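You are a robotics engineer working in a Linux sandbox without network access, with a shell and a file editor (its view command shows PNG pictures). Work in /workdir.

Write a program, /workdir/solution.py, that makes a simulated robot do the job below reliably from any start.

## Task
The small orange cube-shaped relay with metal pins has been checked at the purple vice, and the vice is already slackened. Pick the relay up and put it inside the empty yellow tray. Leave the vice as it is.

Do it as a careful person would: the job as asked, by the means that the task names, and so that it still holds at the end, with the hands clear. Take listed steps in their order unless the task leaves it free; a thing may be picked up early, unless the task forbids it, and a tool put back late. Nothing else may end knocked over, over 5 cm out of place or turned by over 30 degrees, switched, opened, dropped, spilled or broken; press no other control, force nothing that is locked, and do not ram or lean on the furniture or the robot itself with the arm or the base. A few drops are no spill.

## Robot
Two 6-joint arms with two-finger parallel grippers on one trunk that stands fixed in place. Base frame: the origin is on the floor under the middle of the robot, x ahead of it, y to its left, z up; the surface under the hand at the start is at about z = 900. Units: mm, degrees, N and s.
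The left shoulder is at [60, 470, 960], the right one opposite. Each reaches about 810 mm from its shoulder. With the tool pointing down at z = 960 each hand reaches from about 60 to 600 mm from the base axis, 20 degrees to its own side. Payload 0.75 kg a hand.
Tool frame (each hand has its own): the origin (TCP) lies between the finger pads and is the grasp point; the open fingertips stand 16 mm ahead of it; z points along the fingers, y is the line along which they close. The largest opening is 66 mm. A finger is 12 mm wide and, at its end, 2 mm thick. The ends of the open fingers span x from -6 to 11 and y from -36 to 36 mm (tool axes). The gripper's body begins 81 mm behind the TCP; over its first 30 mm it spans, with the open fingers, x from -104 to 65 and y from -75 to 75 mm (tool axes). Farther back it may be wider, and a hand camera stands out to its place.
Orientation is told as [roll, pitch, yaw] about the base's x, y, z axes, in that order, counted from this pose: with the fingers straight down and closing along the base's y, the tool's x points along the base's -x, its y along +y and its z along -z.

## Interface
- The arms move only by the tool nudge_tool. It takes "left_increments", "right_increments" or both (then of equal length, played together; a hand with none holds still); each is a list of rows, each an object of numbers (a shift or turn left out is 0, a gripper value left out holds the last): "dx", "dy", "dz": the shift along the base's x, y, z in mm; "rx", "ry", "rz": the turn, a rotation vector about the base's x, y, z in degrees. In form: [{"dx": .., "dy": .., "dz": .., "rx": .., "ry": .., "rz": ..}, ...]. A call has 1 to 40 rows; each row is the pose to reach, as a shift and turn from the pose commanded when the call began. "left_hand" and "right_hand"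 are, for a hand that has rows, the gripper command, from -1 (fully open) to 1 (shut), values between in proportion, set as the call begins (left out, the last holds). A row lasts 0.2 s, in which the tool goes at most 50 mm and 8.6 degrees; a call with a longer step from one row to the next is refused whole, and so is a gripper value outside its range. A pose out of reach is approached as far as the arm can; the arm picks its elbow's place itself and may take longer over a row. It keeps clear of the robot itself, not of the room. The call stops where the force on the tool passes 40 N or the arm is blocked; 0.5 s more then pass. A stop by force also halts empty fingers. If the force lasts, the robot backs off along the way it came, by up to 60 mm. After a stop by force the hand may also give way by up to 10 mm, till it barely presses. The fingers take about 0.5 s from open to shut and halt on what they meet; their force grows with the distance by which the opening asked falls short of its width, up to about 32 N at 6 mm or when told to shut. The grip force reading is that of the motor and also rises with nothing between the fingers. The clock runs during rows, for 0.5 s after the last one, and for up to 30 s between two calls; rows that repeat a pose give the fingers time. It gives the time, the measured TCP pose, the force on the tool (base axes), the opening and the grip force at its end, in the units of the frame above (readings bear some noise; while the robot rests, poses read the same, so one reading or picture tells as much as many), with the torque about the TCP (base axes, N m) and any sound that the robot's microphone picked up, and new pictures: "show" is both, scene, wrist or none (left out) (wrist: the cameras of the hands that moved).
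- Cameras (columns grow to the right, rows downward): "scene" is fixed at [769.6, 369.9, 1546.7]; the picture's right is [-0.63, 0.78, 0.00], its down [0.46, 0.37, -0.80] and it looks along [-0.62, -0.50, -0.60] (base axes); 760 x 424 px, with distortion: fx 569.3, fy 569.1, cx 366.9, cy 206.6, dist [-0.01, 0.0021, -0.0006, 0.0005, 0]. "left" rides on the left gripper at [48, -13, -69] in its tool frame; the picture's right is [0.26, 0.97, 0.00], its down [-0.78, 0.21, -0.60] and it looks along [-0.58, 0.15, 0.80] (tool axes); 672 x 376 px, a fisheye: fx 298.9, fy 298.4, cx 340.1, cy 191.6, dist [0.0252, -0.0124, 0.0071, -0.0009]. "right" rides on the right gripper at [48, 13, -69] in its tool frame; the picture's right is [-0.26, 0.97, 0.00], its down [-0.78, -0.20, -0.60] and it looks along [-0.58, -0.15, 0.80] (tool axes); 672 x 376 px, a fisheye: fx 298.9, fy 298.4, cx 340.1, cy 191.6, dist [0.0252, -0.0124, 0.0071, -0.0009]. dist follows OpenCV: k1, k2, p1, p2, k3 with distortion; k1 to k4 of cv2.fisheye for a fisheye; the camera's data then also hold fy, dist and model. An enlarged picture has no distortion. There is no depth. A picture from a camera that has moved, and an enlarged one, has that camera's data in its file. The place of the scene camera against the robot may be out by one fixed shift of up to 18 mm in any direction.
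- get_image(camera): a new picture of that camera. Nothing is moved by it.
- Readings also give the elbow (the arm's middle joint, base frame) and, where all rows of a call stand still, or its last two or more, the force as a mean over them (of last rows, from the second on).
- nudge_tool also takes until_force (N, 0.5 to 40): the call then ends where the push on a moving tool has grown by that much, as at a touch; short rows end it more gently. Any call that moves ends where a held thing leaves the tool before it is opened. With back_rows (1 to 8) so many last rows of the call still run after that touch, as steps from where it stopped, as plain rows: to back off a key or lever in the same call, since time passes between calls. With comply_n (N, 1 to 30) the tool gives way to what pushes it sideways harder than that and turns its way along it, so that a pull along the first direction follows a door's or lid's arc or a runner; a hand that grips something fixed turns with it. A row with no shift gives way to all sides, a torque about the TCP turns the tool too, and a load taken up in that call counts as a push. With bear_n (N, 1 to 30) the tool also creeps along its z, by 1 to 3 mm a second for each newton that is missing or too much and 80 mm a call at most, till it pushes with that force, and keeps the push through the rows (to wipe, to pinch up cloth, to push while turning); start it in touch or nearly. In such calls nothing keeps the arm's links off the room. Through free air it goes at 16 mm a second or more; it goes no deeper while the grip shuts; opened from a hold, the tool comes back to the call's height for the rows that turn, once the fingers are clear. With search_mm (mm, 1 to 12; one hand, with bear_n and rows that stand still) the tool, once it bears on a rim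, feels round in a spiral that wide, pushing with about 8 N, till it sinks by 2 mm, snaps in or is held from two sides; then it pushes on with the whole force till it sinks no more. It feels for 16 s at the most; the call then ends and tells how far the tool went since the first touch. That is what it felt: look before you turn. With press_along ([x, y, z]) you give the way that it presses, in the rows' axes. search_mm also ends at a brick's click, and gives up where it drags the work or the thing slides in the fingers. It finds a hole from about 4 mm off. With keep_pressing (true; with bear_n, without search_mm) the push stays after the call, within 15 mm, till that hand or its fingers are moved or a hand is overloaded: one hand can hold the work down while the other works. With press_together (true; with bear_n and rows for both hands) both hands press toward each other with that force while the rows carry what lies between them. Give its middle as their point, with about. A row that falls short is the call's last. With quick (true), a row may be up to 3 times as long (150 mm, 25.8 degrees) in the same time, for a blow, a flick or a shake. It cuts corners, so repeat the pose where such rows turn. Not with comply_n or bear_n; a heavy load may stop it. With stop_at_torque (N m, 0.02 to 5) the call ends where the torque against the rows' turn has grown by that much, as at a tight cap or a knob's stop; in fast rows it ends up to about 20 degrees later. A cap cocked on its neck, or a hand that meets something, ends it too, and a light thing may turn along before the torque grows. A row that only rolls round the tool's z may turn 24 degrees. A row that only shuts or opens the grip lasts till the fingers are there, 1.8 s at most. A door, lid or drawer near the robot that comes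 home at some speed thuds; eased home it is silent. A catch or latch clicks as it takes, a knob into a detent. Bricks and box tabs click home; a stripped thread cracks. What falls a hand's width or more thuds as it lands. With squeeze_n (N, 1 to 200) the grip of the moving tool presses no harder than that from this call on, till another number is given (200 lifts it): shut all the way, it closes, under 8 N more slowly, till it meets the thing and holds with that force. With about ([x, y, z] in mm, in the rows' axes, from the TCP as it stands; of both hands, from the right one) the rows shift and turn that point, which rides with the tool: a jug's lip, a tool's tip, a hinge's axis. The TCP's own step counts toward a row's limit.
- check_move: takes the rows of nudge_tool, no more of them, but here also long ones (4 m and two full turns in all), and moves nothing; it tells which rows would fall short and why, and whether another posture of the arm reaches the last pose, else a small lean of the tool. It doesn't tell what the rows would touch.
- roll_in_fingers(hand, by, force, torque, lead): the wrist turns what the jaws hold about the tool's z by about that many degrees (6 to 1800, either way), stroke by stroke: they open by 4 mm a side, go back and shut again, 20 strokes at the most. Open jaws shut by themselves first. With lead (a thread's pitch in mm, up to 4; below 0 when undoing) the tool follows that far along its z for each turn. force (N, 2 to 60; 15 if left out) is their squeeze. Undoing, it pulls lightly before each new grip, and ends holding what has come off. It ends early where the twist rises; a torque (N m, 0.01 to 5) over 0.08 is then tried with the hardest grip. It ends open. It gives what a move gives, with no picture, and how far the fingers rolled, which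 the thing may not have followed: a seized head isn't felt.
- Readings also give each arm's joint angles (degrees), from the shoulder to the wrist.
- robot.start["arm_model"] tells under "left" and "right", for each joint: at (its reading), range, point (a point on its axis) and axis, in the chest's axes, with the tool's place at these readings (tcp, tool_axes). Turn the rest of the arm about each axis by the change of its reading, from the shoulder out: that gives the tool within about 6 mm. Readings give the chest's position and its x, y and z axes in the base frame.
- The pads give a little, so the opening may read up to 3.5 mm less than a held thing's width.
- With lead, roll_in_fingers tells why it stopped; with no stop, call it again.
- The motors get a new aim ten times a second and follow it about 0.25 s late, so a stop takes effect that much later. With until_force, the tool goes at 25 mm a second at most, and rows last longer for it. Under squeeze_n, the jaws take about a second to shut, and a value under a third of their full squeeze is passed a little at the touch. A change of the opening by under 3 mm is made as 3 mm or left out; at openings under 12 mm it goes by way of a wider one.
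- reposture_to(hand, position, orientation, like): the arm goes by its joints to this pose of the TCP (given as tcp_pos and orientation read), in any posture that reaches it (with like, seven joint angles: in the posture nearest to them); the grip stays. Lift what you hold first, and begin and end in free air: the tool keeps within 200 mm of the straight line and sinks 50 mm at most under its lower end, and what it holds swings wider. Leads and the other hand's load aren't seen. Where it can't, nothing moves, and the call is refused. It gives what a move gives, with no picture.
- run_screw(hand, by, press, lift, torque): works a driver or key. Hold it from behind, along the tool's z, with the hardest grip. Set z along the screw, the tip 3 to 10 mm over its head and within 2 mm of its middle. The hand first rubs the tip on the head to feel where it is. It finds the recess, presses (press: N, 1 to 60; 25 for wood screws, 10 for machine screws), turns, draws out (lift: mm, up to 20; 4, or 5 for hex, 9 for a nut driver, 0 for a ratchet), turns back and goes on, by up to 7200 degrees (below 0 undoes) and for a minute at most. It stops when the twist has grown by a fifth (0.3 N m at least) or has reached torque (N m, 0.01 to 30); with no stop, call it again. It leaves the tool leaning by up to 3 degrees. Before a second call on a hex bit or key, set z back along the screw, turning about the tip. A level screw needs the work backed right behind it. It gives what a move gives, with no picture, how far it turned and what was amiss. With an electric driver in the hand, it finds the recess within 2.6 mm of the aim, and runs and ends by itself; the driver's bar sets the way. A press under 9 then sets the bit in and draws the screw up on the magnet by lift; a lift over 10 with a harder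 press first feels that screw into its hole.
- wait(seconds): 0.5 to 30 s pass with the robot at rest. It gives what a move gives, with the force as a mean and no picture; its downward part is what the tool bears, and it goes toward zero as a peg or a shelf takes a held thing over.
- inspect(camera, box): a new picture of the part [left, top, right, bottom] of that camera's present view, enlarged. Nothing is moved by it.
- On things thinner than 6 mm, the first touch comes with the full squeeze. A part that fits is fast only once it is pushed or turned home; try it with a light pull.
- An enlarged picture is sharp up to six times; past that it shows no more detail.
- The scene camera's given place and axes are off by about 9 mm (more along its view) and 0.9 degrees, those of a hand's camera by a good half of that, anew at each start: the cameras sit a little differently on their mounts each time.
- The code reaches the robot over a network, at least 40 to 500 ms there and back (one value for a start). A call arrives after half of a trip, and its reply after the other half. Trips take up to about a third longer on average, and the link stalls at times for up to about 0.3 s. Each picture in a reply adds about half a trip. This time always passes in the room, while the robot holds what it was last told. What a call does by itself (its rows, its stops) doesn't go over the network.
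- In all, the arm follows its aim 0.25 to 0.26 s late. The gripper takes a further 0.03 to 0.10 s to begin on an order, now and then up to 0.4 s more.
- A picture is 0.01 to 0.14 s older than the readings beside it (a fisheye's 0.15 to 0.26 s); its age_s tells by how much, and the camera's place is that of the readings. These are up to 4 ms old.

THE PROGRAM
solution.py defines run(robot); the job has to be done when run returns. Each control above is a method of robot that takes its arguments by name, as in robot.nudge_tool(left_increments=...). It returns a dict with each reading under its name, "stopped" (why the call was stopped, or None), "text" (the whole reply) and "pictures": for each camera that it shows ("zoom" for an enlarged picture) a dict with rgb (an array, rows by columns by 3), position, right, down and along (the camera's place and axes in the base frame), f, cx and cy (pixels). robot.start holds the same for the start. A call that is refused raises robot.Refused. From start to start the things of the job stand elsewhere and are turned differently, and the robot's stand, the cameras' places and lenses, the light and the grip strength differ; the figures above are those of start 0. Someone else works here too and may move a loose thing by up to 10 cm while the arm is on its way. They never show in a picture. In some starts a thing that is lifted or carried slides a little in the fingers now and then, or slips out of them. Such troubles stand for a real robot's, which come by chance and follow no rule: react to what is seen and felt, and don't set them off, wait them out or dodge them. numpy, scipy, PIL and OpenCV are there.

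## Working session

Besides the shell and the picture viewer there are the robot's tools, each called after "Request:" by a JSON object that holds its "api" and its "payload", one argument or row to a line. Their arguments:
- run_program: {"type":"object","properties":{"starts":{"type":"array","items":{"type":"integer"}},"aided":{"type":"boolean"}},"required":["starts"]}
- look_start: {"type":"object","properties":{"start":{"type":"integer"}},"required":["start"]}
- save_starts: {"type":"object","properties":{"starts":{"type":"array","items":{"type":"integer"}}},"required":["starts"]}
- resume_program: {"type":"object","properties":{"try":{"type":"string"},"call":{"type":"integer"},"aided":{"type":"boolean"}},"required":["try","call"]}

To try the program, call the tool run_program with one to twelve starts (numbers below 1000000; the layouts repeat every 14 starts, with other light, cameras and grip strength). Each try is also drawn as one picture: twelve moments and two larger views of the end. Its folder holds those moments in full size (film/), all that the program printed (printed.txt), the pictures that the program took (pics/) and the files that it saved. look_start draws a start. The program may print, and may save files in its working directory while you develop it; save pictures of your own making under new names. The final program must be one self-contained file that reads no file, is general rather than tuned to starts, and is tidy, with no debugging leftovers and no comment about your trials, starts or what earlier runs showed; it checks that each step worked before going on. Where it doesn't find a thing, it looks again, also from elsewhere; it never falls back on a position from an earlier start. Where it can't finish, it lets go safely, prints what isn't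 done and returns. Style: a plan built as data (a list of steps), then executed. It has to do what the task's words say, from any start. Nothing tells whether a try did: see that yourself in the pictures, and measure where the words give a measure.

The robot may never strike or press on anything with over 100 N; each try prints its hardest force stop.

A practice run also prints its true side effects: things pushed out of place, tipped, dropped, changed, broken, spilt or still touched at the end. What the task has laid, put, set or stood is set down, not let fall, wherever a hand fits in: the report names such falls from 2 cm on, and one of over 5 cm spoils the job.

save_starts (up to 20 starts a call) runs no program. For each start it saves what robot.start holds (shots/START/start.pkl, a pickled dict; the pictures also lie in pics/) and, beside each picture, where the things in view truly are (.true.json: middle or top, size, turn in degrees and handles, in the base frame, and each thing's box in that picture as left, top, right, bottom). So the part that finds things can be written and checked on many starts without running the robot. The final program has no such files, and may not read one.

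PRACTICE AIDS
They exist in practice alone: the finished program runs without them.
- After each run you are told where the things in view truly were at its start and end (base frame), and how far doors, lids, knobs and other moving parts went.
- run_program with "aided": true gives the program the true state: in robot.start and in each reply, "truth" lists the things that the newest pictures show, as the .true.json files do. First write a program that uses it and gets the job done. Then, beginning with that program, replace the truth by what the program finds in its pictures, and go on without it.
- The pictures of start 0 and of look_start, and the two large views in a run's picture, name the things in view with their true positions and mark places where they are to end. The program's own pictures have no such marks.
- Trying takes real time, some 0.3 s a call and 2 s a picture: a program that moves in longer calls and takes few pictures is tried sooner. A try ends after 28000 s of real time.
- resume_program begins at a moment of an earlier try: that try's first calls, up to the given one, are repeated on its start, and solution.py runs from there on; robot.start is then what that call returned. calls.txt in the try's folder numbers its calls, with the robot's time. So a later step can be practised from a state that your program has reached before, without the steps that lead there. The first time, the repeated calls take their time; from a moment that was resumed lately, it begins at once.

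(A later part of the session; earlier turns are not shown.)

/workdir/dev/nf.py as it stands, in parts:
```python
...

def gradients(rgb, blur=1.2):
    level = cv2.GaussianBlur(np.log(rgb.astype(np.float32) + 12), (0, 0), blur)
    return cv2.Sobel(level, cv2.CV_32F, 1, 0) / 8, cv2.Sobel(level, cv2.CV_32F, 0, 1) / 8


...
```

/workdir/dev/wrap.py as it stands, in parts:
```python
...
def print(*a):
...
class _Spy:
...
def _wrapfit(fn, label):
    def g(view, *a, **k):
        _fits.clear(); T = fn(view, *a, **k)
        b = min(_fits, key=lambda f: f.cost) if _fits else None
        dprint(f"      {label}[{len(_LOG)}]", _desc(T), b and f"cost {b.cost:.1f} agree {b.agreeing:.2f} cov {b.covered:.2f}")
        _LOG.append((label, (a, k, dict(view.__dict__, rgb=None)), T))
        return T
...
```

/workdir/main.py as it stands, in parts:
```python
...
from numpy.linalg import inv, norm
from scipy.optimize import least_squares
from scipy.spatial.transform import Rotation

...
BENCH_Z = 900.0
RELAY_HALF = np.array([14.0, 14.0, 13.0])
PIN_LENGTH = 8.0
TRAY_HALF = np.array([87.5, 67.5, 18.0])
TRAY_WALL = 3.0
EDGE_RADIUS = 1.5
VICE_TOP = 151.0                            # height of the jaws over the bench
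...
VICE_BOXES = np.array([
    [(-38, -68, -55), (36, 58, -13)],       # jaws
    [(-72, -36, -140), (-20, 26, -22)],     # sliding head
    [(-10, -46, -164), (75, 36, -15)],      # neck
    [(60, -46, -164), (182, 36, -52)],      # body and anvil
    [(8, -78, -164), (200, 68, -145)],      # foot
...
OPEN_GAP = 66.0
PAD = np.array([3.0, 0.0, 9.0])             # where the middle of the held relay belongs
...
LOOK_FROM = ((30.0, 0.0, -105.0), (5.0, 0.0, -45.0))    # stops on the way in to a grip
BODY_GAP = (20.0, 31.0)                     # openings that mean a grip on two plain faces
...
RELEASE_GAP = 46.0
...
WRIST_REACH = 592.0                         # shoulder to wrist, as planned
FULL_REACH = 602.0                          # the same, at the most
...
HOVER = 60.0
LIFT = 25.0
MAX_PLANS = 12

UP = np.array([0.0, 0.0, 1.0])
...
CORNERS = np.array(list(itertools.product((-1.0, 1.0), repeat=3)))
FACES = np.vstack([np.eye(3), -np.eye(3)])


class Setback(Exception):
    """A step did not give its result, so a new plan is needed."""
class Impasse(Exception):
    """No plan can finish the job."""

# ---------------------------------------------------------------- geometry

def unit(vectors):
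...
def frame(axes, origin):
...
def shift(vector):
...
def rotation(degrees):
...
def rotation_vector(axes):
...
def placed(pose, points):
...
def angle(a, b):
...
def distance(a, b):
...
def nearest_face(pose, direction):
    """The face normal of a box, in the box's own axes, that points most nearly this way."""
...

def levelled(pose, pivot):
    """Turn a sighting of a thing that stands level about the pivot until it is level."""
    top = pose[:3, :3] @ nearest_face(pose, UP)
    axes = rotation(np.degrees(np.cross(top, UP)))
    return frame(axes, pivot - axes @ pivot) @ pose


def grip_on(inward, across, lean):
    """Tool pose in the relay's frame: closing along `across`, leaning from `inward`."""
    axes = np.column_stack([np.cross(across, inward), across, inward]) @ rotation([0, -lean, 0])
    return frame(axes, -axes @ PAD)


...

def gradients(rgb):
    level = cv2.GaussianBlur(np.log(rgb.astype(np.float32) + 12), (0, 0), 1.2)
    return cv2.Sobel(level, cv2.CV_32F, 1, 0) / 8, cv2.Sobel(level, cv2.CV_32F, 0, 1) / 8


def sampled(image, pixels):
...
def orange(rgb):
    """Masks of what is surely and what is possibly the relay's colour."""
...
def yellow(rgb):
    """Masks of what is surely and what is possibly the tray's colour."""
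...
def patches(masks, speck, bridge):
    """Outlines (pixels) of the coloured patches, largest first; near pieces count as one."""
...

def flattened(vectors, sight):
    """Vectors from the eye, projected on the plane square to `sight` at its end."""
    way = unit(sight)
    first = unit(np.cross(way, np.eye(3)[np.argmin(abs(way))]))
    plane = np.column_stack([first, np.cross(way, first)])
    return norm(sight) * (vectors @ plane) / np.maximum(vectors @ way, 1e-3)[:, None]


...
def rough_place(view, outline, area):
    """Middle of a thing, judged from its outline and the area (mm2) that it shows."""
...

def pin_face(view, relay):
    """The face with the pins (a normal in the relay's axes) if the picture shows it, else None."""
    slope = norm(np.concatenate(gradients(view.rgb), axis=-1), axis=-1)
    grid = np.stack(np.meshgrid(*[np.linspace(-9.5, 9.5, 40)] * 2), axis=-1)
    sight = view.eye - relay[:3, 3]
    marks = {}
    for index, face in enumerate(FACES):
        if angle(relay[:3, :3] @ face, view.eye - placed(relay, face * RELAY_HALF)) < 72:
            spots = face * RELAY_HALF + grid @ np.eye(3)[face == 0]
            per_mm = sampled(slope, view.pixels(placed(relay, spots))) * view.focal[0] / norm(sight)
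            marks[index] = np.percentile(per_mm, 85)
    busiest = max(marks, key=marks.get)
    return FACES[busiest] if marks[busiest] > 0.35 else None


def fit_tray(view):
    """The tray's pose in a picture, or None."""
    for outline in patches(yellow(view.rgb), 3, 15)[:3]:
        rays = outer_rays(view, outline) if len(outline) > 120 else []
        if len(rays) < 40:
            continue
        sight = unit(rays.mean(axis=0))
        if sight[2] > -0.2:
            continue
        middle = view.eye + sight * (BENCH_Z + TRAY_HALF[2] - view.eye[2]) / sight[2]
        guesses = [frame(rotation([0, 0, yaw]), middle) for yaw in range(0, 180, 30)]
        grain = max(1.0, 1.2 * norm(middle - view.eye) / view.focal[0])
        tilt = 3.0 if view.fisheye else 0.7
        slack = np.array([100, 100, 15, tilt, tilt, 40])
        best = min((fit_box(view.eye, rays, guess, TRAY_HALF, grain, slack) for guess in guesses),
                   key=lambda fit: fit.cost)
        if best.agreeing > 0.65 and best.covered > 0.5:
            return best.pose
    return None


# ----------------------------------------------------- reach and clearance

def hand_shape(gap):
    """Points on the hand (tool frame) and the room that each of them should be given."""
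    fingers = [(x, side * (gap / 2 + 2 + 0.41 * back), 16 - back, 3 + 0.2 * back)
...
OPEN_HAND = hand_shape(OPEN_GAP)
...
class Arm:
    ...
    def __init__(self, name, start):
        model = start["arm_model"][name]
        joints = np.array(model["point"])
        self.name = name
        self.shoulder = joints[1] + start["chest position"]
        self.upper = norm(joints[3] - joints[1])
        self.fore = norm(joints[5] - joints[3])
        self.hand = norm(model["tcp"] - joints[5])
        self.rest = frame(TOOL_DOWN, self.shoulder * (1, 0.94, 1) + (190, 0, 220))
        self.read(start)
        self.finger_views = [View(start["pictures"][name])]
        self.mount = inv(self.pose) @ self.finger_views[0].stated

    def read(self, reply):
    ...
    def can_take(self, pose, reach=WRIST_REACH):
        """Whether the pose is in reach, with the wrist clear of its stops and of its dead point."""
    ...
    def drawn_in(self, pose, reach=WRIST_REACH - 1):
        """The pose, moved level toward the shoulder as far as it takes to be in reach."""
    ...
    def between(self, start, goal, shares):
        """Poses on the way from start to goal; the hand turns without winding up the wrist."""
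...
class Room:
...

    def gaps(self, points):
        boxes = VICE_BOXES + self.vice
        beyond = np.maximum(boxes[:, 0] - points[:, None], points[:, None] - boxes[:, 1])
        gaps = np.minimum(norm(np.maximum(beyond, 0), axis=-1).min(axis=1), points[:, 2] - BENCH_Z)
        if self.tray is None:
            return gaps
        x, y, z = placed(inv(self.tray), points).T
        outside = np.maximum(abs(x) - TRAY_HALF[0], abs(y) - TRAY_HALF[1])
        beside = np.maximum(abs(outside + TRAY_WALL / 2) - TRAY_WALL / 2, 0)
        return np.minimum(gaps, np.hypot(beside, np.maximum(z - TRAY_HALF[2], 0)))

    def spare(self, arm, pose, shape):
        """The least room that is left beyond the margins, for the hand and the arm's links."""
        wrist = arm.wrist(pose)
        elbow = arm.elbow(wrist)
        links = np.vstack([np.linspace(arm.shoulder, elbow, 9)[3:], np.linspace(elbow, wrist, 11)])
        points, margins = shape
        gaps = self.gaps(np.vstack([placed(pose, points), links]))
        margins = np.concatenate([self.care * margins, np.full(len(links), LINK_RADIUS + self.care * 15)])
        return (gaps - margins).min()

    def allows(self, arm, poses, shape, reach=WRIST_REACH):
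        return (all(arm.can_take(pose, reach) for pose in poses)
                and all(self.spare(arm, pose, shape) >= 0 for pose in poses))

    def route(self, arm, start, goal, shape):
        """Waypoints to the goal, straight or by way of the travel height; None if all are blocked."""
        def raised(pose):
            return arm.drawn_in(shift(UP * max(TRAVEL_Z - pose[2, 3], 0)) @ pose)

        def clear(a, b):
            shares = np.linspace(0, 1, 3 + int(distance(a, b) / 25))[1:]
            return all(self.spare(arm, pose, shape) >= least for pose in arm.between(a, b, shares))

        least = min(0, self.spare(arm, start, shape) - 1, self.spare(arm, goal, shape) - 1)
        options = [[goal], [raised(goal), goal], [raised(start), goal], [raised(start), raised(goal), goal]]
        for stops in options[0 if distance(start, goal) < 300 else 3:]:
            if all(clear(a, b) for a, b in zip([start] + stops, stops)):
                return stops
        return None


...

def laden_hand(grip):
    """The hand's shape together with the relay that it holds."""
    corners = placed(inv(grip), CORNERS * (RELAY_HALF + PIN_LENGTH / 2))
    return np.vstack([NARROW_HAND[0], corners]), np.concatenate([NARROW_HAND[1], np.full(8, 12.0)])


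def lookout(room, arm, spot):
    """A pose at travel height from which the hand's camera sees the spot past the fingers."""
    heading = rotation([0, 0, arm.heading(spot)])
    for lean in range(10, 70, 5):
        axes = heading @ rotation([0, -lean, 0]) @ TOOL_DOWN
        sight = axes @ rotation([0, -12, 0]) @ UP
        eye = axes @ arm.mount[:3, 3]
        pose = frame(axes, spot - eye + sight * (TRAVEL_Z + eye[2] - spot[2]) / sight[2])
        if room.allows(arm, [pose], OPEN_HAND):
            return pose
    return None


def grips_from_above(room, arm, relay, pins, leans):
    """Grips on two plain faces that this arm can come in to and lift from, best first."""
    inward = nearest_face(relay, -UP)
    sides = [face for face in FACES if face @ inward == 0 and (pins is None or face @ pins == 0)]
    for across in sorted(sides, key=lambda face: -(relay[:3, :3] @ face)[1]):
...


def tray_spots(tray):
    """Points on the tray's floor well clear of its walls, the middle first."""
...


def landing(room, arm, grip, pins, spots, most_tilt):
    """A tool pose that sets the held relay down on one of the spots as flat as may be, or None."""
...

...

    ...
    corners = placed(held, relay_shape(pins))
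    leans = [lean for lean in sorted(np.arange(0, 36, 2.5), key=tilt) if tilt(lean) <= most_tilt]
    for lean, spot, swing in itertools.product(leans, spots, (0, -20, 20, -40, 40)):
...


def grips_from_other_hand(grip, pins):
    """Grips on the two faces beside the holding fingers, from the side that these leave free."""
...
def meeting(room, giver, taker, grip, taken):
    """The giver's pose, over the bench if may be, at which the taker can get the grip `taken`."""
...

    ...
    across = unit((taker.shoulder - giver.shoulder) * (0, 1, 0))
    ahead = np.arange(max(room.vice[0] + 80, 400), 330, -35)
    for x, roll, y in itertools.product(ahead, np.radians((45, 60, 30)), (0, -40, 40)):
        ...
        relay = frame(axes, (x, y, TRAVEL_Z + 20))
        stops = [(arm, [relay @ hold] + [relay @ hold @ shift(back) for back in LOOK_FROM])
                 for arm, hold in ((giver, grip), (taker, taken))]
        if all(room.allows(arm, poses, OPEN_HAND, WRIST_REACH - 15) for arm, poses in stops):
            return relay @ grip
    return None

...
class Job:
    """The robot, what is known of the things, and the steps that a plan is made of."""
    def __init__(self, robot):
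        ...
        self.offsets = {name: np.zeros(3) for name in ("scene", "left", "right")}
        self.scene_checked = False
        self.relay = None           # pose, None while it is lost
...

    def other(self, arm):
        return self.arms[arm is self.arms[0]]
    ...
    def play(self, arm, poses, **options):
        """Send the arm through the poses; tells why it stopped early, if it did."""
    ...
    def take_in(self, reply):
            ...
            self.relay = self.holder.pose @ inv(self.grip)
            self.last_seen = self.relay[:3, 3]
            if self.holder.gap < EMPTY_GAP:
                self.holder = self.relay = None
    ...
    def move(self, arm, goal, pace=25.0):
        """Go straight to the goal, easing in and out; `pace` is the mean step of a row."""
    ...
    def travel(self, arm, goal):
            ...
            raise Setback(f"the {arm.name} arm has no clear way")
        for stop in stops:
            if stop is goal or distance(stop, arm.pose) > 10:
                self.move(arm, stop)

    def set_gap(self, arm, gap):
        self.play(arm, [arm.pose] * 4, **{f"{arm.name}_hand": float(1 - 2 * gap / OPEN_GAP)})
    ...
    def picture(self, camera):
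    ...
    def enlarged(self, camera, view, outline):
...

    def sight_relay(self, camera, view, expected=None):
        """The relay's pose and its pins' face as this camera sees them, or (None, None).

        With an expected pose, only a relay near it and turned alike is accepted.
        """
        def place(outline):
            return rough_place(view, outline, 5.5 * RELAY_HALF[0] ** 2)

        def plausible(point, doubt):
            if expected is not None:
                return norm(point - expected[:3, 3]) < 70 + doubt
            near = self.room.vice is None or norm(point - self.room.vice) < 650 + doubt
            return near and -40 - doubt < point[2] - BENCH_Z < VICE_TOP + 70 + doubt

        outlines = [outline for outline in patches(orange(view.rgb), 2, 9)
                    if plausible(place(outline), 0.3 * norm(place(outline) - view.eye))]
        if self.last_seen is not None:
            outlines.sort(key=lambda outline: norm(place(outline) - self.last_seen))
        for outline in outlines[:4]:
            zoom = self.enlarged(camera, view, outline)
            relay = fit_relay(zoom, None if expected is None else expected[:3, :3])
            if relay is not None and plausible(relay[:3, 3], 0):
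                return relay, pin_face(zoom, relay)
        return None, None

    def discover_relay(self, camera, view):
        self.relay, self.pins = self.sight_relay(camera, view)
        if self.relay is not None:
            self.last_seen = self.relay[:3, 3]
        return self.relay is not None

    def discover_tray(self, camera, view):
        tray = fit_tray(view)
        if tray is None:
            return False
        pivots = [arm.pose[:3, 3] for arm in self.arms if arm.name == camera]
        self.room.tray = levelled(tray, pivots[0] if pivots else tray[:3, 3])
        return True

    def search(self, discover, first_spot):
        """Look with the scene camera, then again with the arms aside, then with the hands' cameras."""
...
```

View /workdir/dev/z.png

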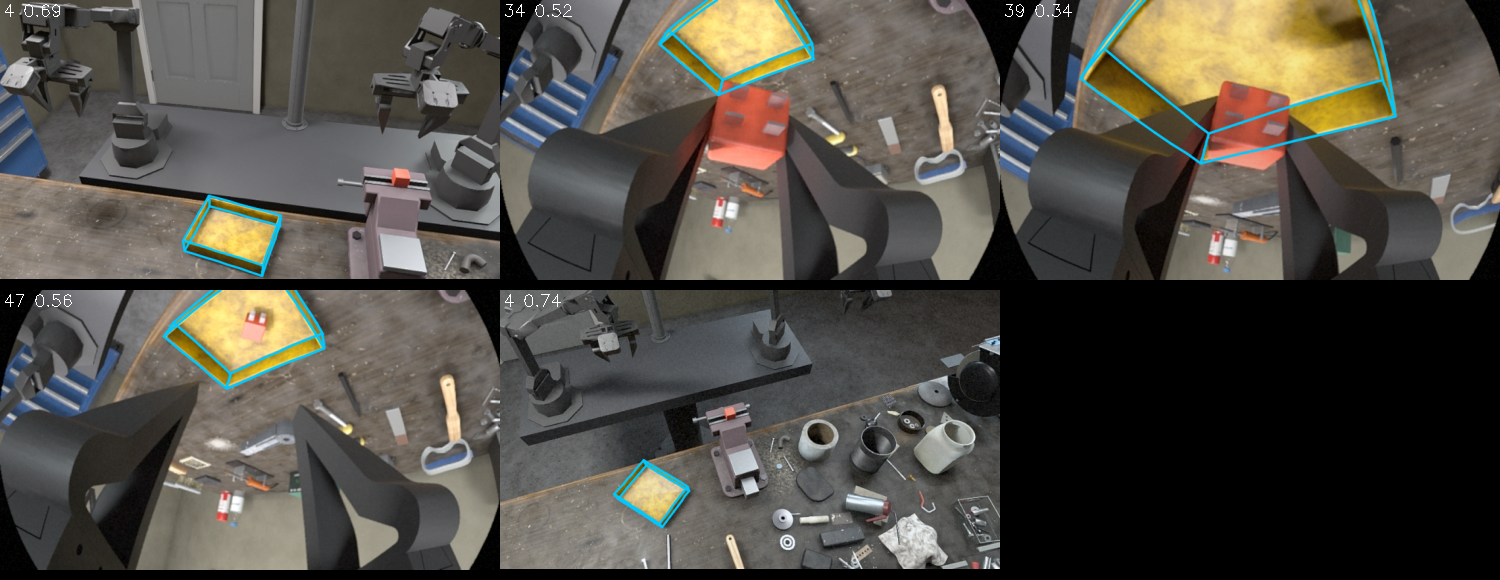

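```bash
cd /workdir && cp main.py dev/main_v1.py && python3 - <<'E'
s=open('main.py').read()
def cut(a,b,new):
    global s
    i=s.index(a); j=s.index(b,i) if b else len(s)
    s=s[:i]+new+s[j:]
def rep(a,b):
    global s
    assert s.count(a)==1,(a,s.count(a))
    s=s.replace(a,b)
rep("from scipy.optimize import least_squares\n","")
rep("PIN_LENGTH = 8.0\n","RELAY_AREA = 1080.0                         # what it shows from a slant, mm2\nPIN_LENGTH = 8.0\n")
rep("FACES = np.vstack([np.eye(3), -np.eye(3)])\n","FACES = np.vstack([np.eye(3), -np.eye(3)])\nEDGES = np.array([pair for pair in itertools.combinations(FACES, 2) if pair[0] @ pair[1] == 0])\n")
cut("def levelled","def grip_on",'''def stood(pose, eye, height):
    """A sighted box, set level and slid along the line of sight till its middle is at this height."""
    top = pose[:3, :3] @ nearest_face(pose, UP)
    sight = pose[:3, 3] - eye
    return frame(rotation(np.degrees(np.cross(top, UP))) @ pose[:3, :3],
                 eye + sight * (height - eye[2]) / sight[2])


def settled(relay, eye):
    """A sighted relay, stood on the bench or on the vice's jaws if it shows at about that height."""
    for height in BENCH_Z + RELAY_HALF[2] + np.array([0, VICE_TOP]):
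        if abs(relay[2, 3] - height) < 15 + 0.06 * norm(relay[:3, 3] - eye) and eye[2] > height + 30:
            return stood(relay, eye, height)
    return relay


''')
rep('''def gradients(rgb):
    level = cv2.GaussianBlur(np.log(rgb.astype(np.float32) + 12), (0, 0), 1.2)''','''def gradients(rgb, blur=1.2):
    level = cv2.GaussianBlur(np.log(rgb.astype(np.float32) + 12), (0, 0), blur)''')
cut("def flattened","def pin_face",'''def rough_place(view, outline):
    """The middle of a relay that would show this outline."""
    rays = view.rays(cv2.convexHull(outline)[:, 0])
    sight = unit(rays.min(axis=0) + rays.max(axis=0))
    solid_angle = norm(np.cross(rays, np.roll(rays, 1, axis=0)).sum(axis=0)) / 2
    return view.eye + sight * np.sqrt(RELAY_AREA / max(solid_angle, 1e-9))


def clue_maps(rgb, coloured, grain):
    """For each pixel, how well it has the colour and which way an edge runs (as a doubled angle)."""
    def spread(image):
        return sum(cv2.GaussianBlur(image.astype(np.float32), (0, 0), width * grain)
                   for width in (0.5, 2.5)) / 2

    gx, gy = gradients(rgb, grain)
    cos, sin = (gx * gx - gy * gy).sum(axis=-1), (2 * gx * gy).sum(axis=-1)
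    scale = np.hypot(cos, sin) + (0.1 / grain) ** 2
    return cv2.merge([spread(coloured), spread(cos / scale), spread(sin / scale)])


def box_scores(view, clues, grain, half, axes, middles):
    """How well boxes at these poses suit the picture, up to about 0.75.

    A box should have the colour just inside its outline but not just outside it,
    and the picture should have an edge wherever the box shows one.
    """
    first, second = EDGES[:, 0], EDGES[:, 1]
    spots = (((first + second) * (half - 0.3 * EDGE_RADIUS))[:, None]
             + (np.cross(first, second) * half)[:, None] * np.linspace(-0.85, 0.85, 9)[:, None])
    pixels = view.pixels(spots.reshape(-1, 3) @ axes.transpose(0, 2, 1) + middles[:, None])
    steps = np.gradient(pixels.reshape(len(axes), *spots.shape[:2], 2), axis=2).reshape(pixels.shape)
    length = norm(steps, axis=-1) + 1e-9
    nx, ny = -steps[..., 1] / length, steps[..., 0] / length
    eye = np.einsum("nij,ni->nj", axes, view.eye - middles)
    facing = [np.repeat((eye @ face.T - abs(face) @ half) / norm(eye, axis=1, keepdims=True),
                        spots.shape[1], axis=1) for face in (first, second)]
    side = (np.sign(facing[0]) - np.sign(facing[1])) / 2
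    outline = length * abs(side) + 1e-9
    creases = length * np.clip(np.minimum(*facing) / 0.3, 0, 1)
    outward = 2 * grain * np.stack([nx * side, ny * side], axis=-1)
    contrast = (sampled(clues, pixels - outward) - sampled(clues, pixels + outward))[..., 0]
    _, cos, sin = np.moveaxis(sampled(clues, pixels), -1, 0)
    edge = cos * (nx * nx - ny * ny) + sin * 2 * nx * ny
    return (np.average(contrast, axis=1, weights=outline)
            + np.average(edge, axis=1, weights=outline + creases)) / 2


def fit_box(view, coloured, grain, half, guesses, shifts, turns):
    """Score and pose of the box that suits the picture best, narrowed down from random trials.

    `grain` is the blur of an edge in pixels; the rows of `shifts` and `turns` tell
    how far a guess may well be off.
    """
    clues = clue_maps(view.rgb, coloured, grain)
    random = np.random.default_rng(0)
    score, pose = -np.inf, None
    for guess in guesses:
        mean, spread = np.zeros(6), np.eye(6)
        for count in [1200] + [300] * 24:
            trials = random.multivariate_normal(mean, spread, count)
            axes = rotation(trials[:, 3:] @ turns) @ guess[:3, :3]
            middles = guess[:3, 3] + trials[:, :3] @ shifts
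            scores = box_scores(view, clues, grain, half, axes, middles)
            best = np.argsort(0.004 * (trials ** 2).sum(axis=1) - scores)[:30]
            moves = trials[best] - mean
            mean, spread = trials[best].mean(axis=0), 0.3 * spread + 0.7 * moves.T @ moves / len(best)
        if scores[best[0]] > score:
            score, pose = scores[best[0]], frame(axes[best[0]], middles[best[0]])
        if score > 0.62:
            break
    return score, pose


def fit_relay(view, expected=None):
    """The relay's pose in an enlarged picture, or None."""
    sure, possible = orange(view.rgb)
    outlines = patches((sure, possible), 5, 5)
    if not outlines:
        return None
    sight = rough_place(view, outlines[0]) - view.eye
    if expected is None:
        guesses = [frame(rotation([0, 0, yaw]), view.eye + share * sight)
                   for share in (1.0, 0.8) for yaw in (0, 30, -30)]
        turns, least = np.diag([6.0, 6.0, 15.0]), 0.5
    else:
        shares = (norm(expected[:3, 3] - view.eye) / norm(sight), 1.0, 0.85, 0.7)
        guesses = [frame(expected[:3, :3], view.eye + share * sight) for share in shares] + [expected]
        turns, least = np.diag([7.0, 7.0, 7.0]), 0.42
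    score, pose = fit_box(view, possible | (view.rgb[..., 0] > 245), 0.4 * view.focal[0] / norm(sight),
                          RELAY_HALF, guesses, 4 * np.eye(3) + 0.1 * np.outer(unit(sight), sight), turns)
    return pose if score > least else None


''')
cut("def fit_tray","# ------------------------------------------",'''def fit_tray(view):
    """The tray's pose in a picture, or None."""
    sure, possible = yellow(view.rgb)
    height = BENCH_Z + TRAY_HALF[2]
    for outline in patches((sure, possible), 3, 15)[:3]:
        rays = view.rays(outline)
        rays = rays[rays[:, 2] < -0.15]
        if len(rays) < 120:
            continue
        spots = view.eye + rays * (height - view.eye[2]) / rays[:, 2:]
        (x, y), sides, _ = cv2.minAreaRect(spots[:, :2].astype(np.float32))
        if not 1.5 * TRAY_HALF[1] < max(sides) < 5 * TRAY_HALF[0]:
            continue
        middle = np.array([x, y, height])
        guesses = [frame(rotation([0, 0, yaw]), middle) for yaw in range(0, 180, 30)]
        grain = max(1.0, 1.5 * view.focal[0] / norm(middle - view.eye))
        tilt, least = (3.0, 0.24) if view.fisheye else (0.7, 0.35)
        score, pose = fit_box(view, possible, grain, TRAY_HALF, guesses,
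                              np.diag([20.0, 20.0, 10.0]), np.diag([tilt, tilt, 15.0]))
        if score > least:
            return stood(pose, view.eye, height)
    return None


''')
rep('''        self.read(start)
        self.finger_views''','''        self.engaged = False        # whether its fingers may be round something
        self.read(start)
        self.finger_views''')
cut("    def gaps(self","        x, y, z = placed",'''    def gaps(self, points):
        gaps = points[:, 2] - BENCH_Z
        if self.vice is not None:
            local = placed(inv(self.vice), points)[:, None]
            beyond = np.maximum(VICE_BOXES[:, 0] - local, local - VICE_BOXES[:, 1])
            gaps = np.minimum(gaps, norm(np.maximum(beyond, 0), axis=-1).min(axis=1))
        if self.tray is None:
            return gaps
''')
rep('''    def spare(self, arm, pose, shape):''','''    def in_tray(self, point):
        x, y, z = placed(inv(self.tray), point)
        return max(abs(x) - TRAY_HALF[0], abs(y) - TRAY_HALF[1]) < -10 and z < TRAY_HALF[2]

    def spare(self, arm, pose, shape):''')
cut("    def allows(self","    def route",'''    def allows(self, arm, poses, shape, reach=WRIST_REACH, least=0.0):
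        return (all(arm.can_take(pose, reach) for pose in poses)
                and all(self.spare(arm, pose, shape) >= least for pose in poses))

''')
cut("        options = [[goal]","            if all(clear",'''        top, end = raised(start), raised(goal)
        options = [[goal], [end, goal], [top, goal], [top, end, goal],
                   [top, *arm.between(top, end, [0.5]) @ np.eye(4), end, goal]]
        options[-1][1] = arm.drawn_in(shift(UP * 70) @ options[-1][1])
        for stops in options[0 if distance(start, goal) < 300 else 3:]:
''')
rep('''        options = [[goal], [end, goal], [top, goal], [top, end, goal],
                   [top, *arm.between(top, end, [0.5]) @ np.eye(4), end, goal]]
        options[-1][1] = arm.drawn_in(shift(UP * 70) @ options[-1][1])
''','''        arch = arm.drawn_in(shift(UP * 70) @ arm.between(top, end, [0.5])[0])
        options = [[goal], [end, goal], [top, goal], [top, end, goal], [top, arch, end, goal]]
''')
rep("rotation([0, -12, 0]) @ UP","rotation([0, -16, 0]) @ UP")
cut("def grips_from_above","def tray_spots",'''def approach(pose):
    """The stops on the way in to a grip, ending with the grip itself."""
    return [pose @ shift(back) for back in LOOK_FROM] + [pose]


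def grips_from_above(room, arm, relay, pins, leans):
    """Grips on two plain faces that this arm can come in to and lift from, best first."""
    inward = nearest_face(relay, -UP)
    sides = [face for face in FACES if face @ inward == 0 and (pins is None or face @ pins == 0)]
    for across in sorted(sides, key=lambda face: -(relay[:3, :3] @ face)[1]):
        for lean in leans:
            grip = grip_on(inward, across, lean)
            if room.allows(arm, approach(relay @ grip) + [shift(UP * LIFT) @ relay @ grip], OPEN_HAND):
                yield grip


''')
rep("np.arange(0, 36, 2.5)","np.arange(0, 51, 2.5)")
rep("max(room.vice[0] + 80, 400)","max(room.vice[0, 3] + 80, 400)")
cut("        stops = [(arm, [relay @ hold]","            return relay @ grip",'''        if all(room.allows(arm, approach(relay @ hold), OPEN_HAND, WRIST_REACH - 15)
               for arm, hold in ((giver, grip), (taker, taken))):
''')
cut("        self.scene_checked","    def other",'''        self.relay = None           # its pose, None while it is lost
        self.eye = None             # from where it was seen last
        self.pins = None            # its face with the pins, None while unknown
        self.holder = None          # the arm that holds it
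        self.grip = None            # that arm's tool pose in the relay's frame
        self.laid_down = False      # whether it has been set down, and not gripped since
        self.last_places = {}       # of the relay and the tray
        self.seen_close = False     # whether a hand has had a close look at the relay

''')
rep('''            self.last_seen = self.relay[:3, 3]
            if self.holder.gap''','''            self.last_places["relay"] = self.relay[:3, 3]
            if self.holder.gap''')
cut("        for stop in stops:\n            if stop is goal","    def set_gap",'''        for stop in stops[:-1]:
            if min(distance(stop, arm.pose), distance(stop, goal)) > 15:
                self.move(arm, stop)
        self.move(arm, goal)

''')
cut("    def sight_relay","",'''    def sight_relay(self, camera, view, expected=None):
        """The relay's pose as this camera sees it, and the enlarged picture; else (None, None).

        With an expected pose, only a relay near it and turned alike is accepted.
        """
        def plausible(point, doubt):
            if expected is not None:
                return norm(point - expected[:3, 3]) < 80 + doubt
            near = self.room.vice is None or norm(point - self.room.vice[:3, 3]) < 800 + doubt
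            return near and -40 - doubt < point[2] - BENCH_Z < VICE_TOP + 70 + doubt

        found = [(rough_place(view, outline), outline) for outline in patches(orange(view.rgb), 2, 7)]
        found = [(place, outline) for place, outline in found if plausible(place, 0.4 * norm(place - view.eye))]
        if "relay" in self.last_places:
            found.sort(key=lambda pair: norm(pair[0] - self.last_places["relay"]))
        for _, outline in found[:4]:
            zoom = self.enlarged(camera, view, outline)
            relay = fit_relay(zoom, expected)
            if relay is not None and plausible(relay[:3, 3], 0):
                self.eye, self.last_places["relay"] = zoom.eye, relay[:3, 3]
                return relay, zoom
        return None, None

    def discover_relay(self, camera, view):
        relay, zoom = self.sight_relay(camera, view)
        if relay is None:
            self.relay = None
            return False
        self.relay, self.pins = settled(relay, self.eye), pin_face(zoom, relay)
        return True

    def discover_tray(self, _, view):
        tray = fit_tray(view)
        if tray is not None:
            self.room.tray, self.last_places["tray"] = tray, tray[:3, 3]
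        return tray is not None

    def look_over(self, arm, spot):
        """Bring the hand to where its camera sees the spot, if there is such a place."""
        pose = lookout(self.room, arm, np.append(spot[:2], BENCH_Z + TRAY_HALF[2]))
        if pose is not None:
            self.park(self.other(arm))
            self.travel(arm, pose)
        return pose is not None

    def search(self, discover, last_place):
        """Look with the scene camera, then again with the arms aside, then with the hands' cameras."""
        if discover("scene", self.picture("scene")):
            return True
        for arm in self.arms:
            if arm is not self.holder:
                self.park(arm)
        if discover("scene", self.picture("scene")):
            return True
        spots = [np.array([x, y]) for y in range(-600, 751, 150) for x in (330, 520)]
        if last_place is not None:
            spots = sorted([last_place[:2]] + spots, key=lambda spot: norm(spot - last_place[:2]))
        for spot in spots:
            arm = min(self.arms, key=lambda arm: norm(spot - arm.shoulder[:2]))
            if self.look_over(arm, spot) and discover(arm.name, self.picture(arm.name)):
                return True
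        return False

    def survey(self):
        """Make sure that the places of the relay, the vice and the tray are known."""
        if self.relay is None and not self.search(self.discover_relay, self.last_places.get("relay")):
            raise Impasse("the relay is nowhere to be seen")
        if self.room.vice is None:
            self.room.vice = vice_under(self.relay)
        if not self.search(self.discover_tray, self.last_places.get("tray", self.relay[:3, 3])):
            raise Impasse("the tray is nowhere to be seen")

    def follow_relay(self, arm):
        """Renew the relay's pose from this hand's camera."""
        view = self.picture(arm.name)
        relay, zoom = self.sight_relay(arm.name, view, self.relay)
        if relay is None and self.holder:
            raise Setback(f"the {arm.name} camera cannot make out the relay")
        if relay is None:
            self.discover_relay(arm.name, view)
            raise Setback("the relay is not where it was")
        self.relay = relay
        if self.pins is None and not self.holder:
            self.pins = pin_face(zoom, relay)
        if not self.seen_close and distance(settled(relay, self.eye), self.room.vice) < 70:
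            self.room.vice = vice_under(settled(relay, self.eye))
        self.seen_close = True

    def check_hold(self):
        """Renew how the relay sits in the fingers; gives the picture."""
        view = self.picture(self.holder.name)
        relay, _ = self.sight_relay(self.holder.name, view, self.holder.pose @ inv(self.grip))
        if relay is not None and abs(placed(inv(self.holder.pose), relay[:3, 3])[1]) < 5:
            self.relay, self.grip = relay, inv(relay) @ self.holder.pose
        return view

    def tray_landing(self, arm):
        pose = landing(self.room, arm, self.grip, self.pins, tray_spots(self.room.tray), MOST_TILT)
        if pose is None:
            raise Setback(f"the tray is out of the {arm.name} arm's reach")
        return pose

    # Steps.

    def park(self, arm):
        if distance(arm.pose, arm.rest) > 80:
            self.travel(arm, arm.rest)

    def close_in(self, arm, grip):
        """Bring the open fingers round the relay, correcting by sight at each stop."""
        if arm.gap < OPEN_GAP - 1:
            self.set_gap(arm, OPEN_GAP)
        self.travel(arm, approach(self.relay @ grip)[0])
        self.follow_relay(arm)
        resting = self.relay if self.holder else settled(self.relay, self.eye)
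        if not self.room.allows(arm, approach(resting @ grip)[1:], OPEN_HAND, FULL_REACH, least=-3):
            raise Setback("there is no room for this grip")
        arm.engaged = True
        for stop, allowed in ((1, (4, 4, 12)), (2, (3, 3, 3))):
            for attempt in range(6):
                if self.pins is not None and abs(self.pins @ grip[:3, 1]) > 0.5:
                    raise Setback("the pins are in the fingers' way")
                self.move(arm, approach(self.relay @ grip)[stop], pace=12)
                self.follow_relay(arm)
                error = inv(approach(self.relay @ grip)[stop]) @ arm.pose
                miss = placed(error, PAD) - PAD
                if norm(miss) > 25:
                    raise Setback("the relay has moved")
                if (abs(miss) < np.add(allowed, 0.5 * attempt)).all() \\
                        and norm(rotation_vector(error[:3, :3])) < 5 + attempt:
                    break
            else:
                raise Setback("the hand did not settle at the relay")

    def take_hold(self, arm):
        grip = inv(self.relay) @ arm.pose
        self.laid_down = False
        self.set_gap(arm, 0)
        if not BODY_GAP[0] < arm.gap < BODY_GAP[1]:
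            if arm.gap >= BODY_GAP[1] and self.pins is None:
                self.pins = FACES[np.argmax(FACES @ grip[:3, 1])]
            raise Setback(f"the fingers shut to {arm.gap:.0f} mm, which is no grip on the relay's body")
        self.holder, self.grip = arm, grip

    def lift(self, arm):
        self.move(arm, arm.drawn_in(shift(UP * (LIFT + 15)) @ arm.pose, FULL_REACH), pace=8)
        arm.engaged = False
        self.check_hold()

    def present(self, arm, pose):
        self.travel(arm, pose)
        self.check_hold()

    def give_way(self, arm):
        """Open the fingers and draw them back along their own line."""
        self.set_gap(arm, OPEN_GAP)
        self.move(arm, arm.drawn_in(arm.pose @ shift((0, 0, -80))), pace=15)
        arm.engaged = False

    def look_at_tray(self, arm):
        if self.look_over(arm, self.room.tray[:3, 3]) and not self.discover_tray(arm.name, self.check_hold()):
            raise Setback("the tray is not where it was")

    def hover(self, arm):
        """Bring the relay over the tray, following the tray if it is seen elsewhere."""
        for _ in range(4):
            tray = self.room.tray
            self.travel(arm, shift(UP * HOVER) @ self.tray_landing(arm))
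            if not self.discover_tray(arm.name, self.check_hold()):
                raise Setback("the tray is not under the hand")
            if distance(tray, self.room.tray) < 20:
                return
        raise Setback("the tray does not keep its place")

    def lower(self, arm, pose):
        """Go down to about this pose, till the relay bears lightly on what is under it."""
        if norm((arm.pose - pose)[:2, 3]) > 12:
            self.move(arm, shift(UP * HOVER) @ pose, pace=12)
        self.move(arm, shift(UP * 20) @ pose, pace=10)
        for _ in range(4):
            before = arm.pose
            self.play(arm, [arm.pose] * 8, bear_n=3, press_along=[0, 0, -1])
            if distance(before, arm.pose) < 2:
                return
        raise Setback("the relay found nothing to rest on")

    def set_down(self, arm):
        pose = self.tray_landing(arm)
        self.lower(arm, pose)
        if abs(arm.pose[2, 3] - pose[2, 3]) > 16 or not self.room.in_tray(self.relay[:3, 3]):
            raise Setback("the relay has not come down on the tray's floor")

    def release(self, arm):
        self.holder, self.laid_down, arm.engaged = None, True, True
        self.set_gap(arm, RELEASE_GAP)
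        if arm.gap < BODY_GAP[1] + 5:
            raise Setback("the fingers did not open")
        self.move(arm, arm.drawn_in(shift(UP * HOVER) @ arm.pose), pace=10)
        arm.engaged = False

    def confirm(self, arm):
        self.look_over(arm, self.room.tray[:3, 3])
        view = self.picture(arm.name)
        if not (self.discover_relay(arm.name, view) and self.discover_tray(arm.name, view)
                and self.room.in_tray(self.relay[:3, 3])):
            raise Setback("the relay is not seen in the tray")

    def disengage(self):
        """Take empty fingers away from whatever they may be round."""
        for arm in self.arms:
            if arm.engaged and arm is not self.holder:
                self.give_way(arm)

    def put_aside(self):
        """Set a held relay down on the bench, near where the tray was."""
        if not self.holder:
            return
        arm, near = self.holder, self.last_places["tray"]
        spots = sorted((near + (x, y, -TRAY_HALF[2]) for x in range(-90, 91, 45) for y in range(-360, 361, 45)),
                       key=lambda spot: norm(spot - near))
        spots = [spot for spot in spots if spot[0] > self.room.vice[0, 3] + 40]
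        pose = landing(self.room, arm, self.grip, self.pins, spots, MOST_TILT)
        if pose is None:
            raise Setback("there is no place to set the relay down")
        self.travel(arm, shift(UP * HOVER) @ pose)
        self.lower(arm, pose)
        self.release(arm)


# ---------------------------------------------------------------- the plan

Step = namedtuple("Step", "title action arguments")


def delivery(job, arm, grip, most_tilt, pass_on):
    """Steps that bring the relay, held by `grip`, into the tray; None if there are none."""
    room, spots = job.room, tray_spots(job.room.tray)

    def placing(arm):
        return [Step("look at the tray", job.look_at_tray, (arm,)),
                Step("bring the relay over the tray", job.hover, (arm,)),
                Step("set the relay down", job.set_down, (arm,)),
                Step("let go", job.release, (arm,)),
                Step("see that the relay lies in the tray", job.confirm, (arm,))]

    if not pass_on:
        return None if landing(room, arm, grip, job.pins, spots, most_tilt) is None else placing(arm)
    taker = job.other(arm)
    for taken in grips_from_other_hand(grip, job.pins):
        if landing(room, taker, taken, job.pins, spots, most_tilt) is None:
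            continue
        pose = meeting(room, arm, taker, grip, taken)
        if pose is not None:
            return [Step("hold the relay out to the other hand", job.present, (arm, pose)),
                    Step("close in with the other hand", job.close_in, (taker, taken)),
                    Step("take the relay over", job.take_hold, (taker,)),
                    Step("let go with the first hand", job.give_way, (arm,)),
                    Step("clear the first hand away", job.park, (arm,))] + placing(taker)
    return None


def clearing(job):
    return [Step(f"clear the {arm.name} hand away", job.park, (arm,)) for arm in job.arms]


def make_plan(job):
    """The steps from the present state to the end: with one hand if it can do it all, else with two."""
    relay = job.relay if job.holder else settled(job.relay, job.eye)
    in_tray = not job.holder and job.room.in_tray(relay[:3, 3])
    if in_tray and job.laid_down:
        return clearing(job)
    for (job.room.care, most_tilt), pass_on in itertools.product(((1.0, 6), (0.5, MOST_TILT - 3)), (False, True)):
        if job.holder:
            starts = [(job.holder, job.grip)]
        else:
            leans = (35, 40, 45, 50, 55, 60, 30) if pass_on else (30, 35, 20, 10, 0, 40, 50)
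            arms = sorted(job.arms, key=lambda arm: norm(relay[:3, 3] - arm.shoulder))
            starts = ((arm, grip) for arm in arms
                      for grip in grips_from_above(job.room, arm, relay, job.pins, leans))
        for arm, grip in starts:
            rest = delivery(job, arm, grip, most_tilt, pass_on)
            if rest is None:
                continue
            picking = [Step("close in on the relay", job.close_in, (arm, grip)),
                       Step("grip the relay", job.take_hold, (arm,)),
                       Step("lift the relay", job.lift, (arm,))]
            aside = [Step("move the free hand aside", job.park, (job.other(arm),))]
            return aside + ([] if job.holder else picking) + rest + clearing(job)
    if in_tray:
        return clearing(job)
    raise Impasse("the arms cannot reach both the relay and the tray")


def retreat_plan(job):
    return [Step("take the empty fingers away", job.disengage, ()),
            Step("set the relay down safely", job.put_aside, ())] + clearing(job)


def execute(plan):
    for step in plan:
        print(step.title)
        step.action(*step.arguments)


def run(robot):
    job = Job(robot)
    reason = "there were too many setbacks"
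    for _ in range(MAX_PLANS):
        try:
            job.disengage()
            job.survey()
            execute(make_plan(job))
            print("Done: the relay lies in the yellow tray.")
            return
        except (Setback, robot.Refused) as setback:
            print(f"Setback: {setback}")
        except Impasse as impasse:
            reason = impasse
            break
    for step in retreat_plan(job):
        try:
            execute([step])
        except (Setback, robot.Refused) as setback:
            print(f"Setback: {setback}")
    print(f"Not done: the relay has not been seen safely in the yellow tray, since {reason}.")
''')
rep("MAX_PLANS = 12\n","MOST_TILT = 25.0                            # of the relay as it is set down\nMAX_PLANS = 12\n")
rep("def laden_hand(grip):",'''def vice_under(relay):
    """The vice's pose, from that of the relay on its jaws."""
    ahead = relay[:3, :3] @ nearest_face(relay, FACES[0])
    return frame(rotation([0, 0, np.degrees(np.arctan2(ahead[1], ahead[0]))]),
                 (*relay[:2, 3], BENCH_Z + VICE_TOP + RELAY_HALF[2]))


def laden_hand(grip):''')
open('main.py','w').write(s)

w=open('dev/wrap.py').read()
w=w.replace('''b = min(_fits, key=lambda f: f.cost) if _fits else None''','''b = max(_fits, key=lambda f: f[0]) if _fits else None''')
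w=w.replace('''b and f"cost {b.cost:.1f} agree {b.agreeing:.2f} cov {b.covered:.2f}")''','''b and f"score {b[0]:.2f}")''')
w=w.replace("_LOG.append((label, (a, k, dict(view.__dict__, rgb=None)), T))","_LOG.append((label, (a, k, dict(view.__dict__, rgb=None), b), T))")
open('dev/wrap.py','w').write(w)
E
cat dev/t2.py; cat main.py dev/wrap.py > solution.py; python3 -m pyflakes main.py 2>&1 | head
```

```text
import sys,time,json,pickle
exec(open('main.py').read())
def load(i): return pickle.load(open(f'shots/{i}/start.pkl','rb'))
def truth(i,c,name):
    for t in json.load(open(f'shots/{i}/pics/000_{c}.true.json'))['things']:
        if t['name']==name: return t
class R: pass
def lean(g,relay): return round(angle(relay[:3,:3]@g[:3,2],-UP))
def mkjob(i):
    r=R(); r.start=load(i); job=Job(r)
    c=np.array(truth(i,'scene','relay')['centre'])+[4,0,0]; t=truth(i,'scene','yellow parts tray')
    job.relay=shift(c); job.room.vice=c; job.room.tray=frame(rotation([0,0,t['yaw']+90]),t['centre']); job.pins=np.array([-1.,0,0])
    return job
if __name__=='__main__':
  for i in range(14):
    job=mkjob(i); t0=time.time(); plan=make_plan(job); dt=time.time()-t0
    arm,grip=plan[1].arguments; out=[i,'%.1fs'%dt,job.room.care,arm.name,'lean',lean(grip,job.relay),'span',round(norm(arm.wrist(job.relay@grip)-arm.shoulder))]
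    if len(plan)>11:
        pose=plan[4].arguments[1]; arm,grip=plan[5].arguments; out+=['MEET',pose[:3,3].round(),pose[:3,2].round(2)]
    L=landing(job.room,arm,grip,job.pins,tray_spots(job.room.tray),25); lo=lookout(job.room,arm,job.room.tray[:3,3])
    out+=['land',arm.name,round(angle(L[:3,2],-UP)),placed(inv(job.room.tray),(L@inv(grip))[:3,3]).round(),'span',round(norm(arm.wrist(L)-arm.shoulder)),'look',lo[:3,3].round(),round(angle(lo[:3,2],-UP)),'route',len(job.room.route(arm,lo,shift(UP*HOVER)@L,laden_hand(grip)) or [])]
    print(*out)
python3.13: No module named pyflakes
```

```bash
cd /workdir && cat > dev/ed.py <<'E'
s=open('main.py').read()
def cut(a,b,new):
    global s
    i=s.index(a); j=s.index(b,i) if b else len(s)
    s=s[:i]+new+s[j:]
def rep(a,b):
    global s
    assert s.count(a)==1,(a,s.count(a))
    s=s.replace(a,b)
def save():
    open('main.py','w').write(s); open('solution.py','w').write(s+open('dev/wrap.py').read()); compile(s,'main','exec')
E
python3 - <<'E'
exec(open('dev/ed.py').read())
rep('''        if self.relay is None and not self.search(self.discover_relay, self.last_places.get("relay")):
            raise Impasse("the relay is nowhere to be seen")
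''','''        lost = self.relay is None
        if lost and not self.search(self.discover_relay, self.last_places.get("relay")):
            raise Impasse("the relay is nowhere to be seen")
''')
rep('''        if not self.search(self.discover_tray, self.last_places.get("tray", self.relay[:3, 3])):
            raise''','''        if (lost or self.room.tray is None) and not self.search(
                self.discover_tray, self.last_places.get("tray", self.relay[:3, 3])):
            raise''')
rep('''        tray = fit_tray(view)
        if tray is not None:
            self.room.tray, self.last_places["tray"] = tray, tray[:3, 3]
        return tray is not None
''','''        self.room.tray = fit_tray(view)
        if self.room.tray is None:
            return False
        self.last_places["tray"] = self.room.tray[:3, 3]
        return True
''')
save()
E
cat > dev/t2.py <<'E'
import sys,time,json,pickle
exec(open('main.py').read())
def load(i): return pickle.load(open(f'shots/{i}/start.pkl','rb'))
def truth(i,c,name):
    for t in json.load(open(f'shots/{i}/pics/000_{c}.true.json'))['things']:
        if t['name']==name: return t
class R: pass
def lean(g,relay): return round(angle(relay[:3,:3]@g[:3,2],-UP))
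def mkjob(i):
    r=R(); r.start=load(i); job=Job(r)
    c=np.array(truth(i,'scene','relay')['centre'])+[4,0,0]; t=truth(i,'scene','yellow parts tray')
    job.relay=shift(c); job.eye=c+(0,0,100); job.room.vice=shift(c); job.room.tray=frame(rotation([0,0,t['yaw']+90]),t['centre']); job.pins=np.array([-1.,0,0])
    return job
def kind(job):
    try: plan=make_plan(job)
    except Impasse: return 'X',None
    cl=[s for s in plan if s.action==job.close_in]
    return ''.join(s.arguments[0].name[0] for s in cl)+('' if job.room.care==1 else '*') or '-',cl
if __name__=='__main__':
  for i in range(14):
    job=mkjob(i); t0=time.time(); k,cl=kind(job); out=[i,k,'%.1fs'%(time.time()-t0),'| moved:']
    job.holder,job.grip=cl[-1].arguments; job.relay=job.holder.pose@inv(job.grip); T=job.room.tray
    for a in range(0,360,45):
        job.room.tray=shift(rotation([0,0,a])@[100,0,0])@T
        out.append(kind(job)[0])
    print(*out,flush=True)
E
python3 dev/t2.py
```

```text
0 l 0.0s | moved: - - r - - - r r
1 l 0.0s | moved: - - r r - - - -
2 l 0.0s | moved: r - - - - - r r
3 lr 0.3s | moved: X X X * - - - -
4 lr 0.0s | moved: * * - - - - - -
5 l 0.0s | moved: - - - - - - - -
6 lr 0.4s | moved: - - - - - - - -
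7 lr 0.1s | moved: X X * - - - - *
8 lr 0.3s | moved: - - * - - - - -
9 l 0.0s | moved: - - X * - - - -
10 l 0.0s | moved: r - - - - r r r
11 lr 0.2s | moved: - - - - - - - -
12 lr 0.1s | moved: * * * - - - - -
13 lr 0.1s | moved: - - - - - - - -
```

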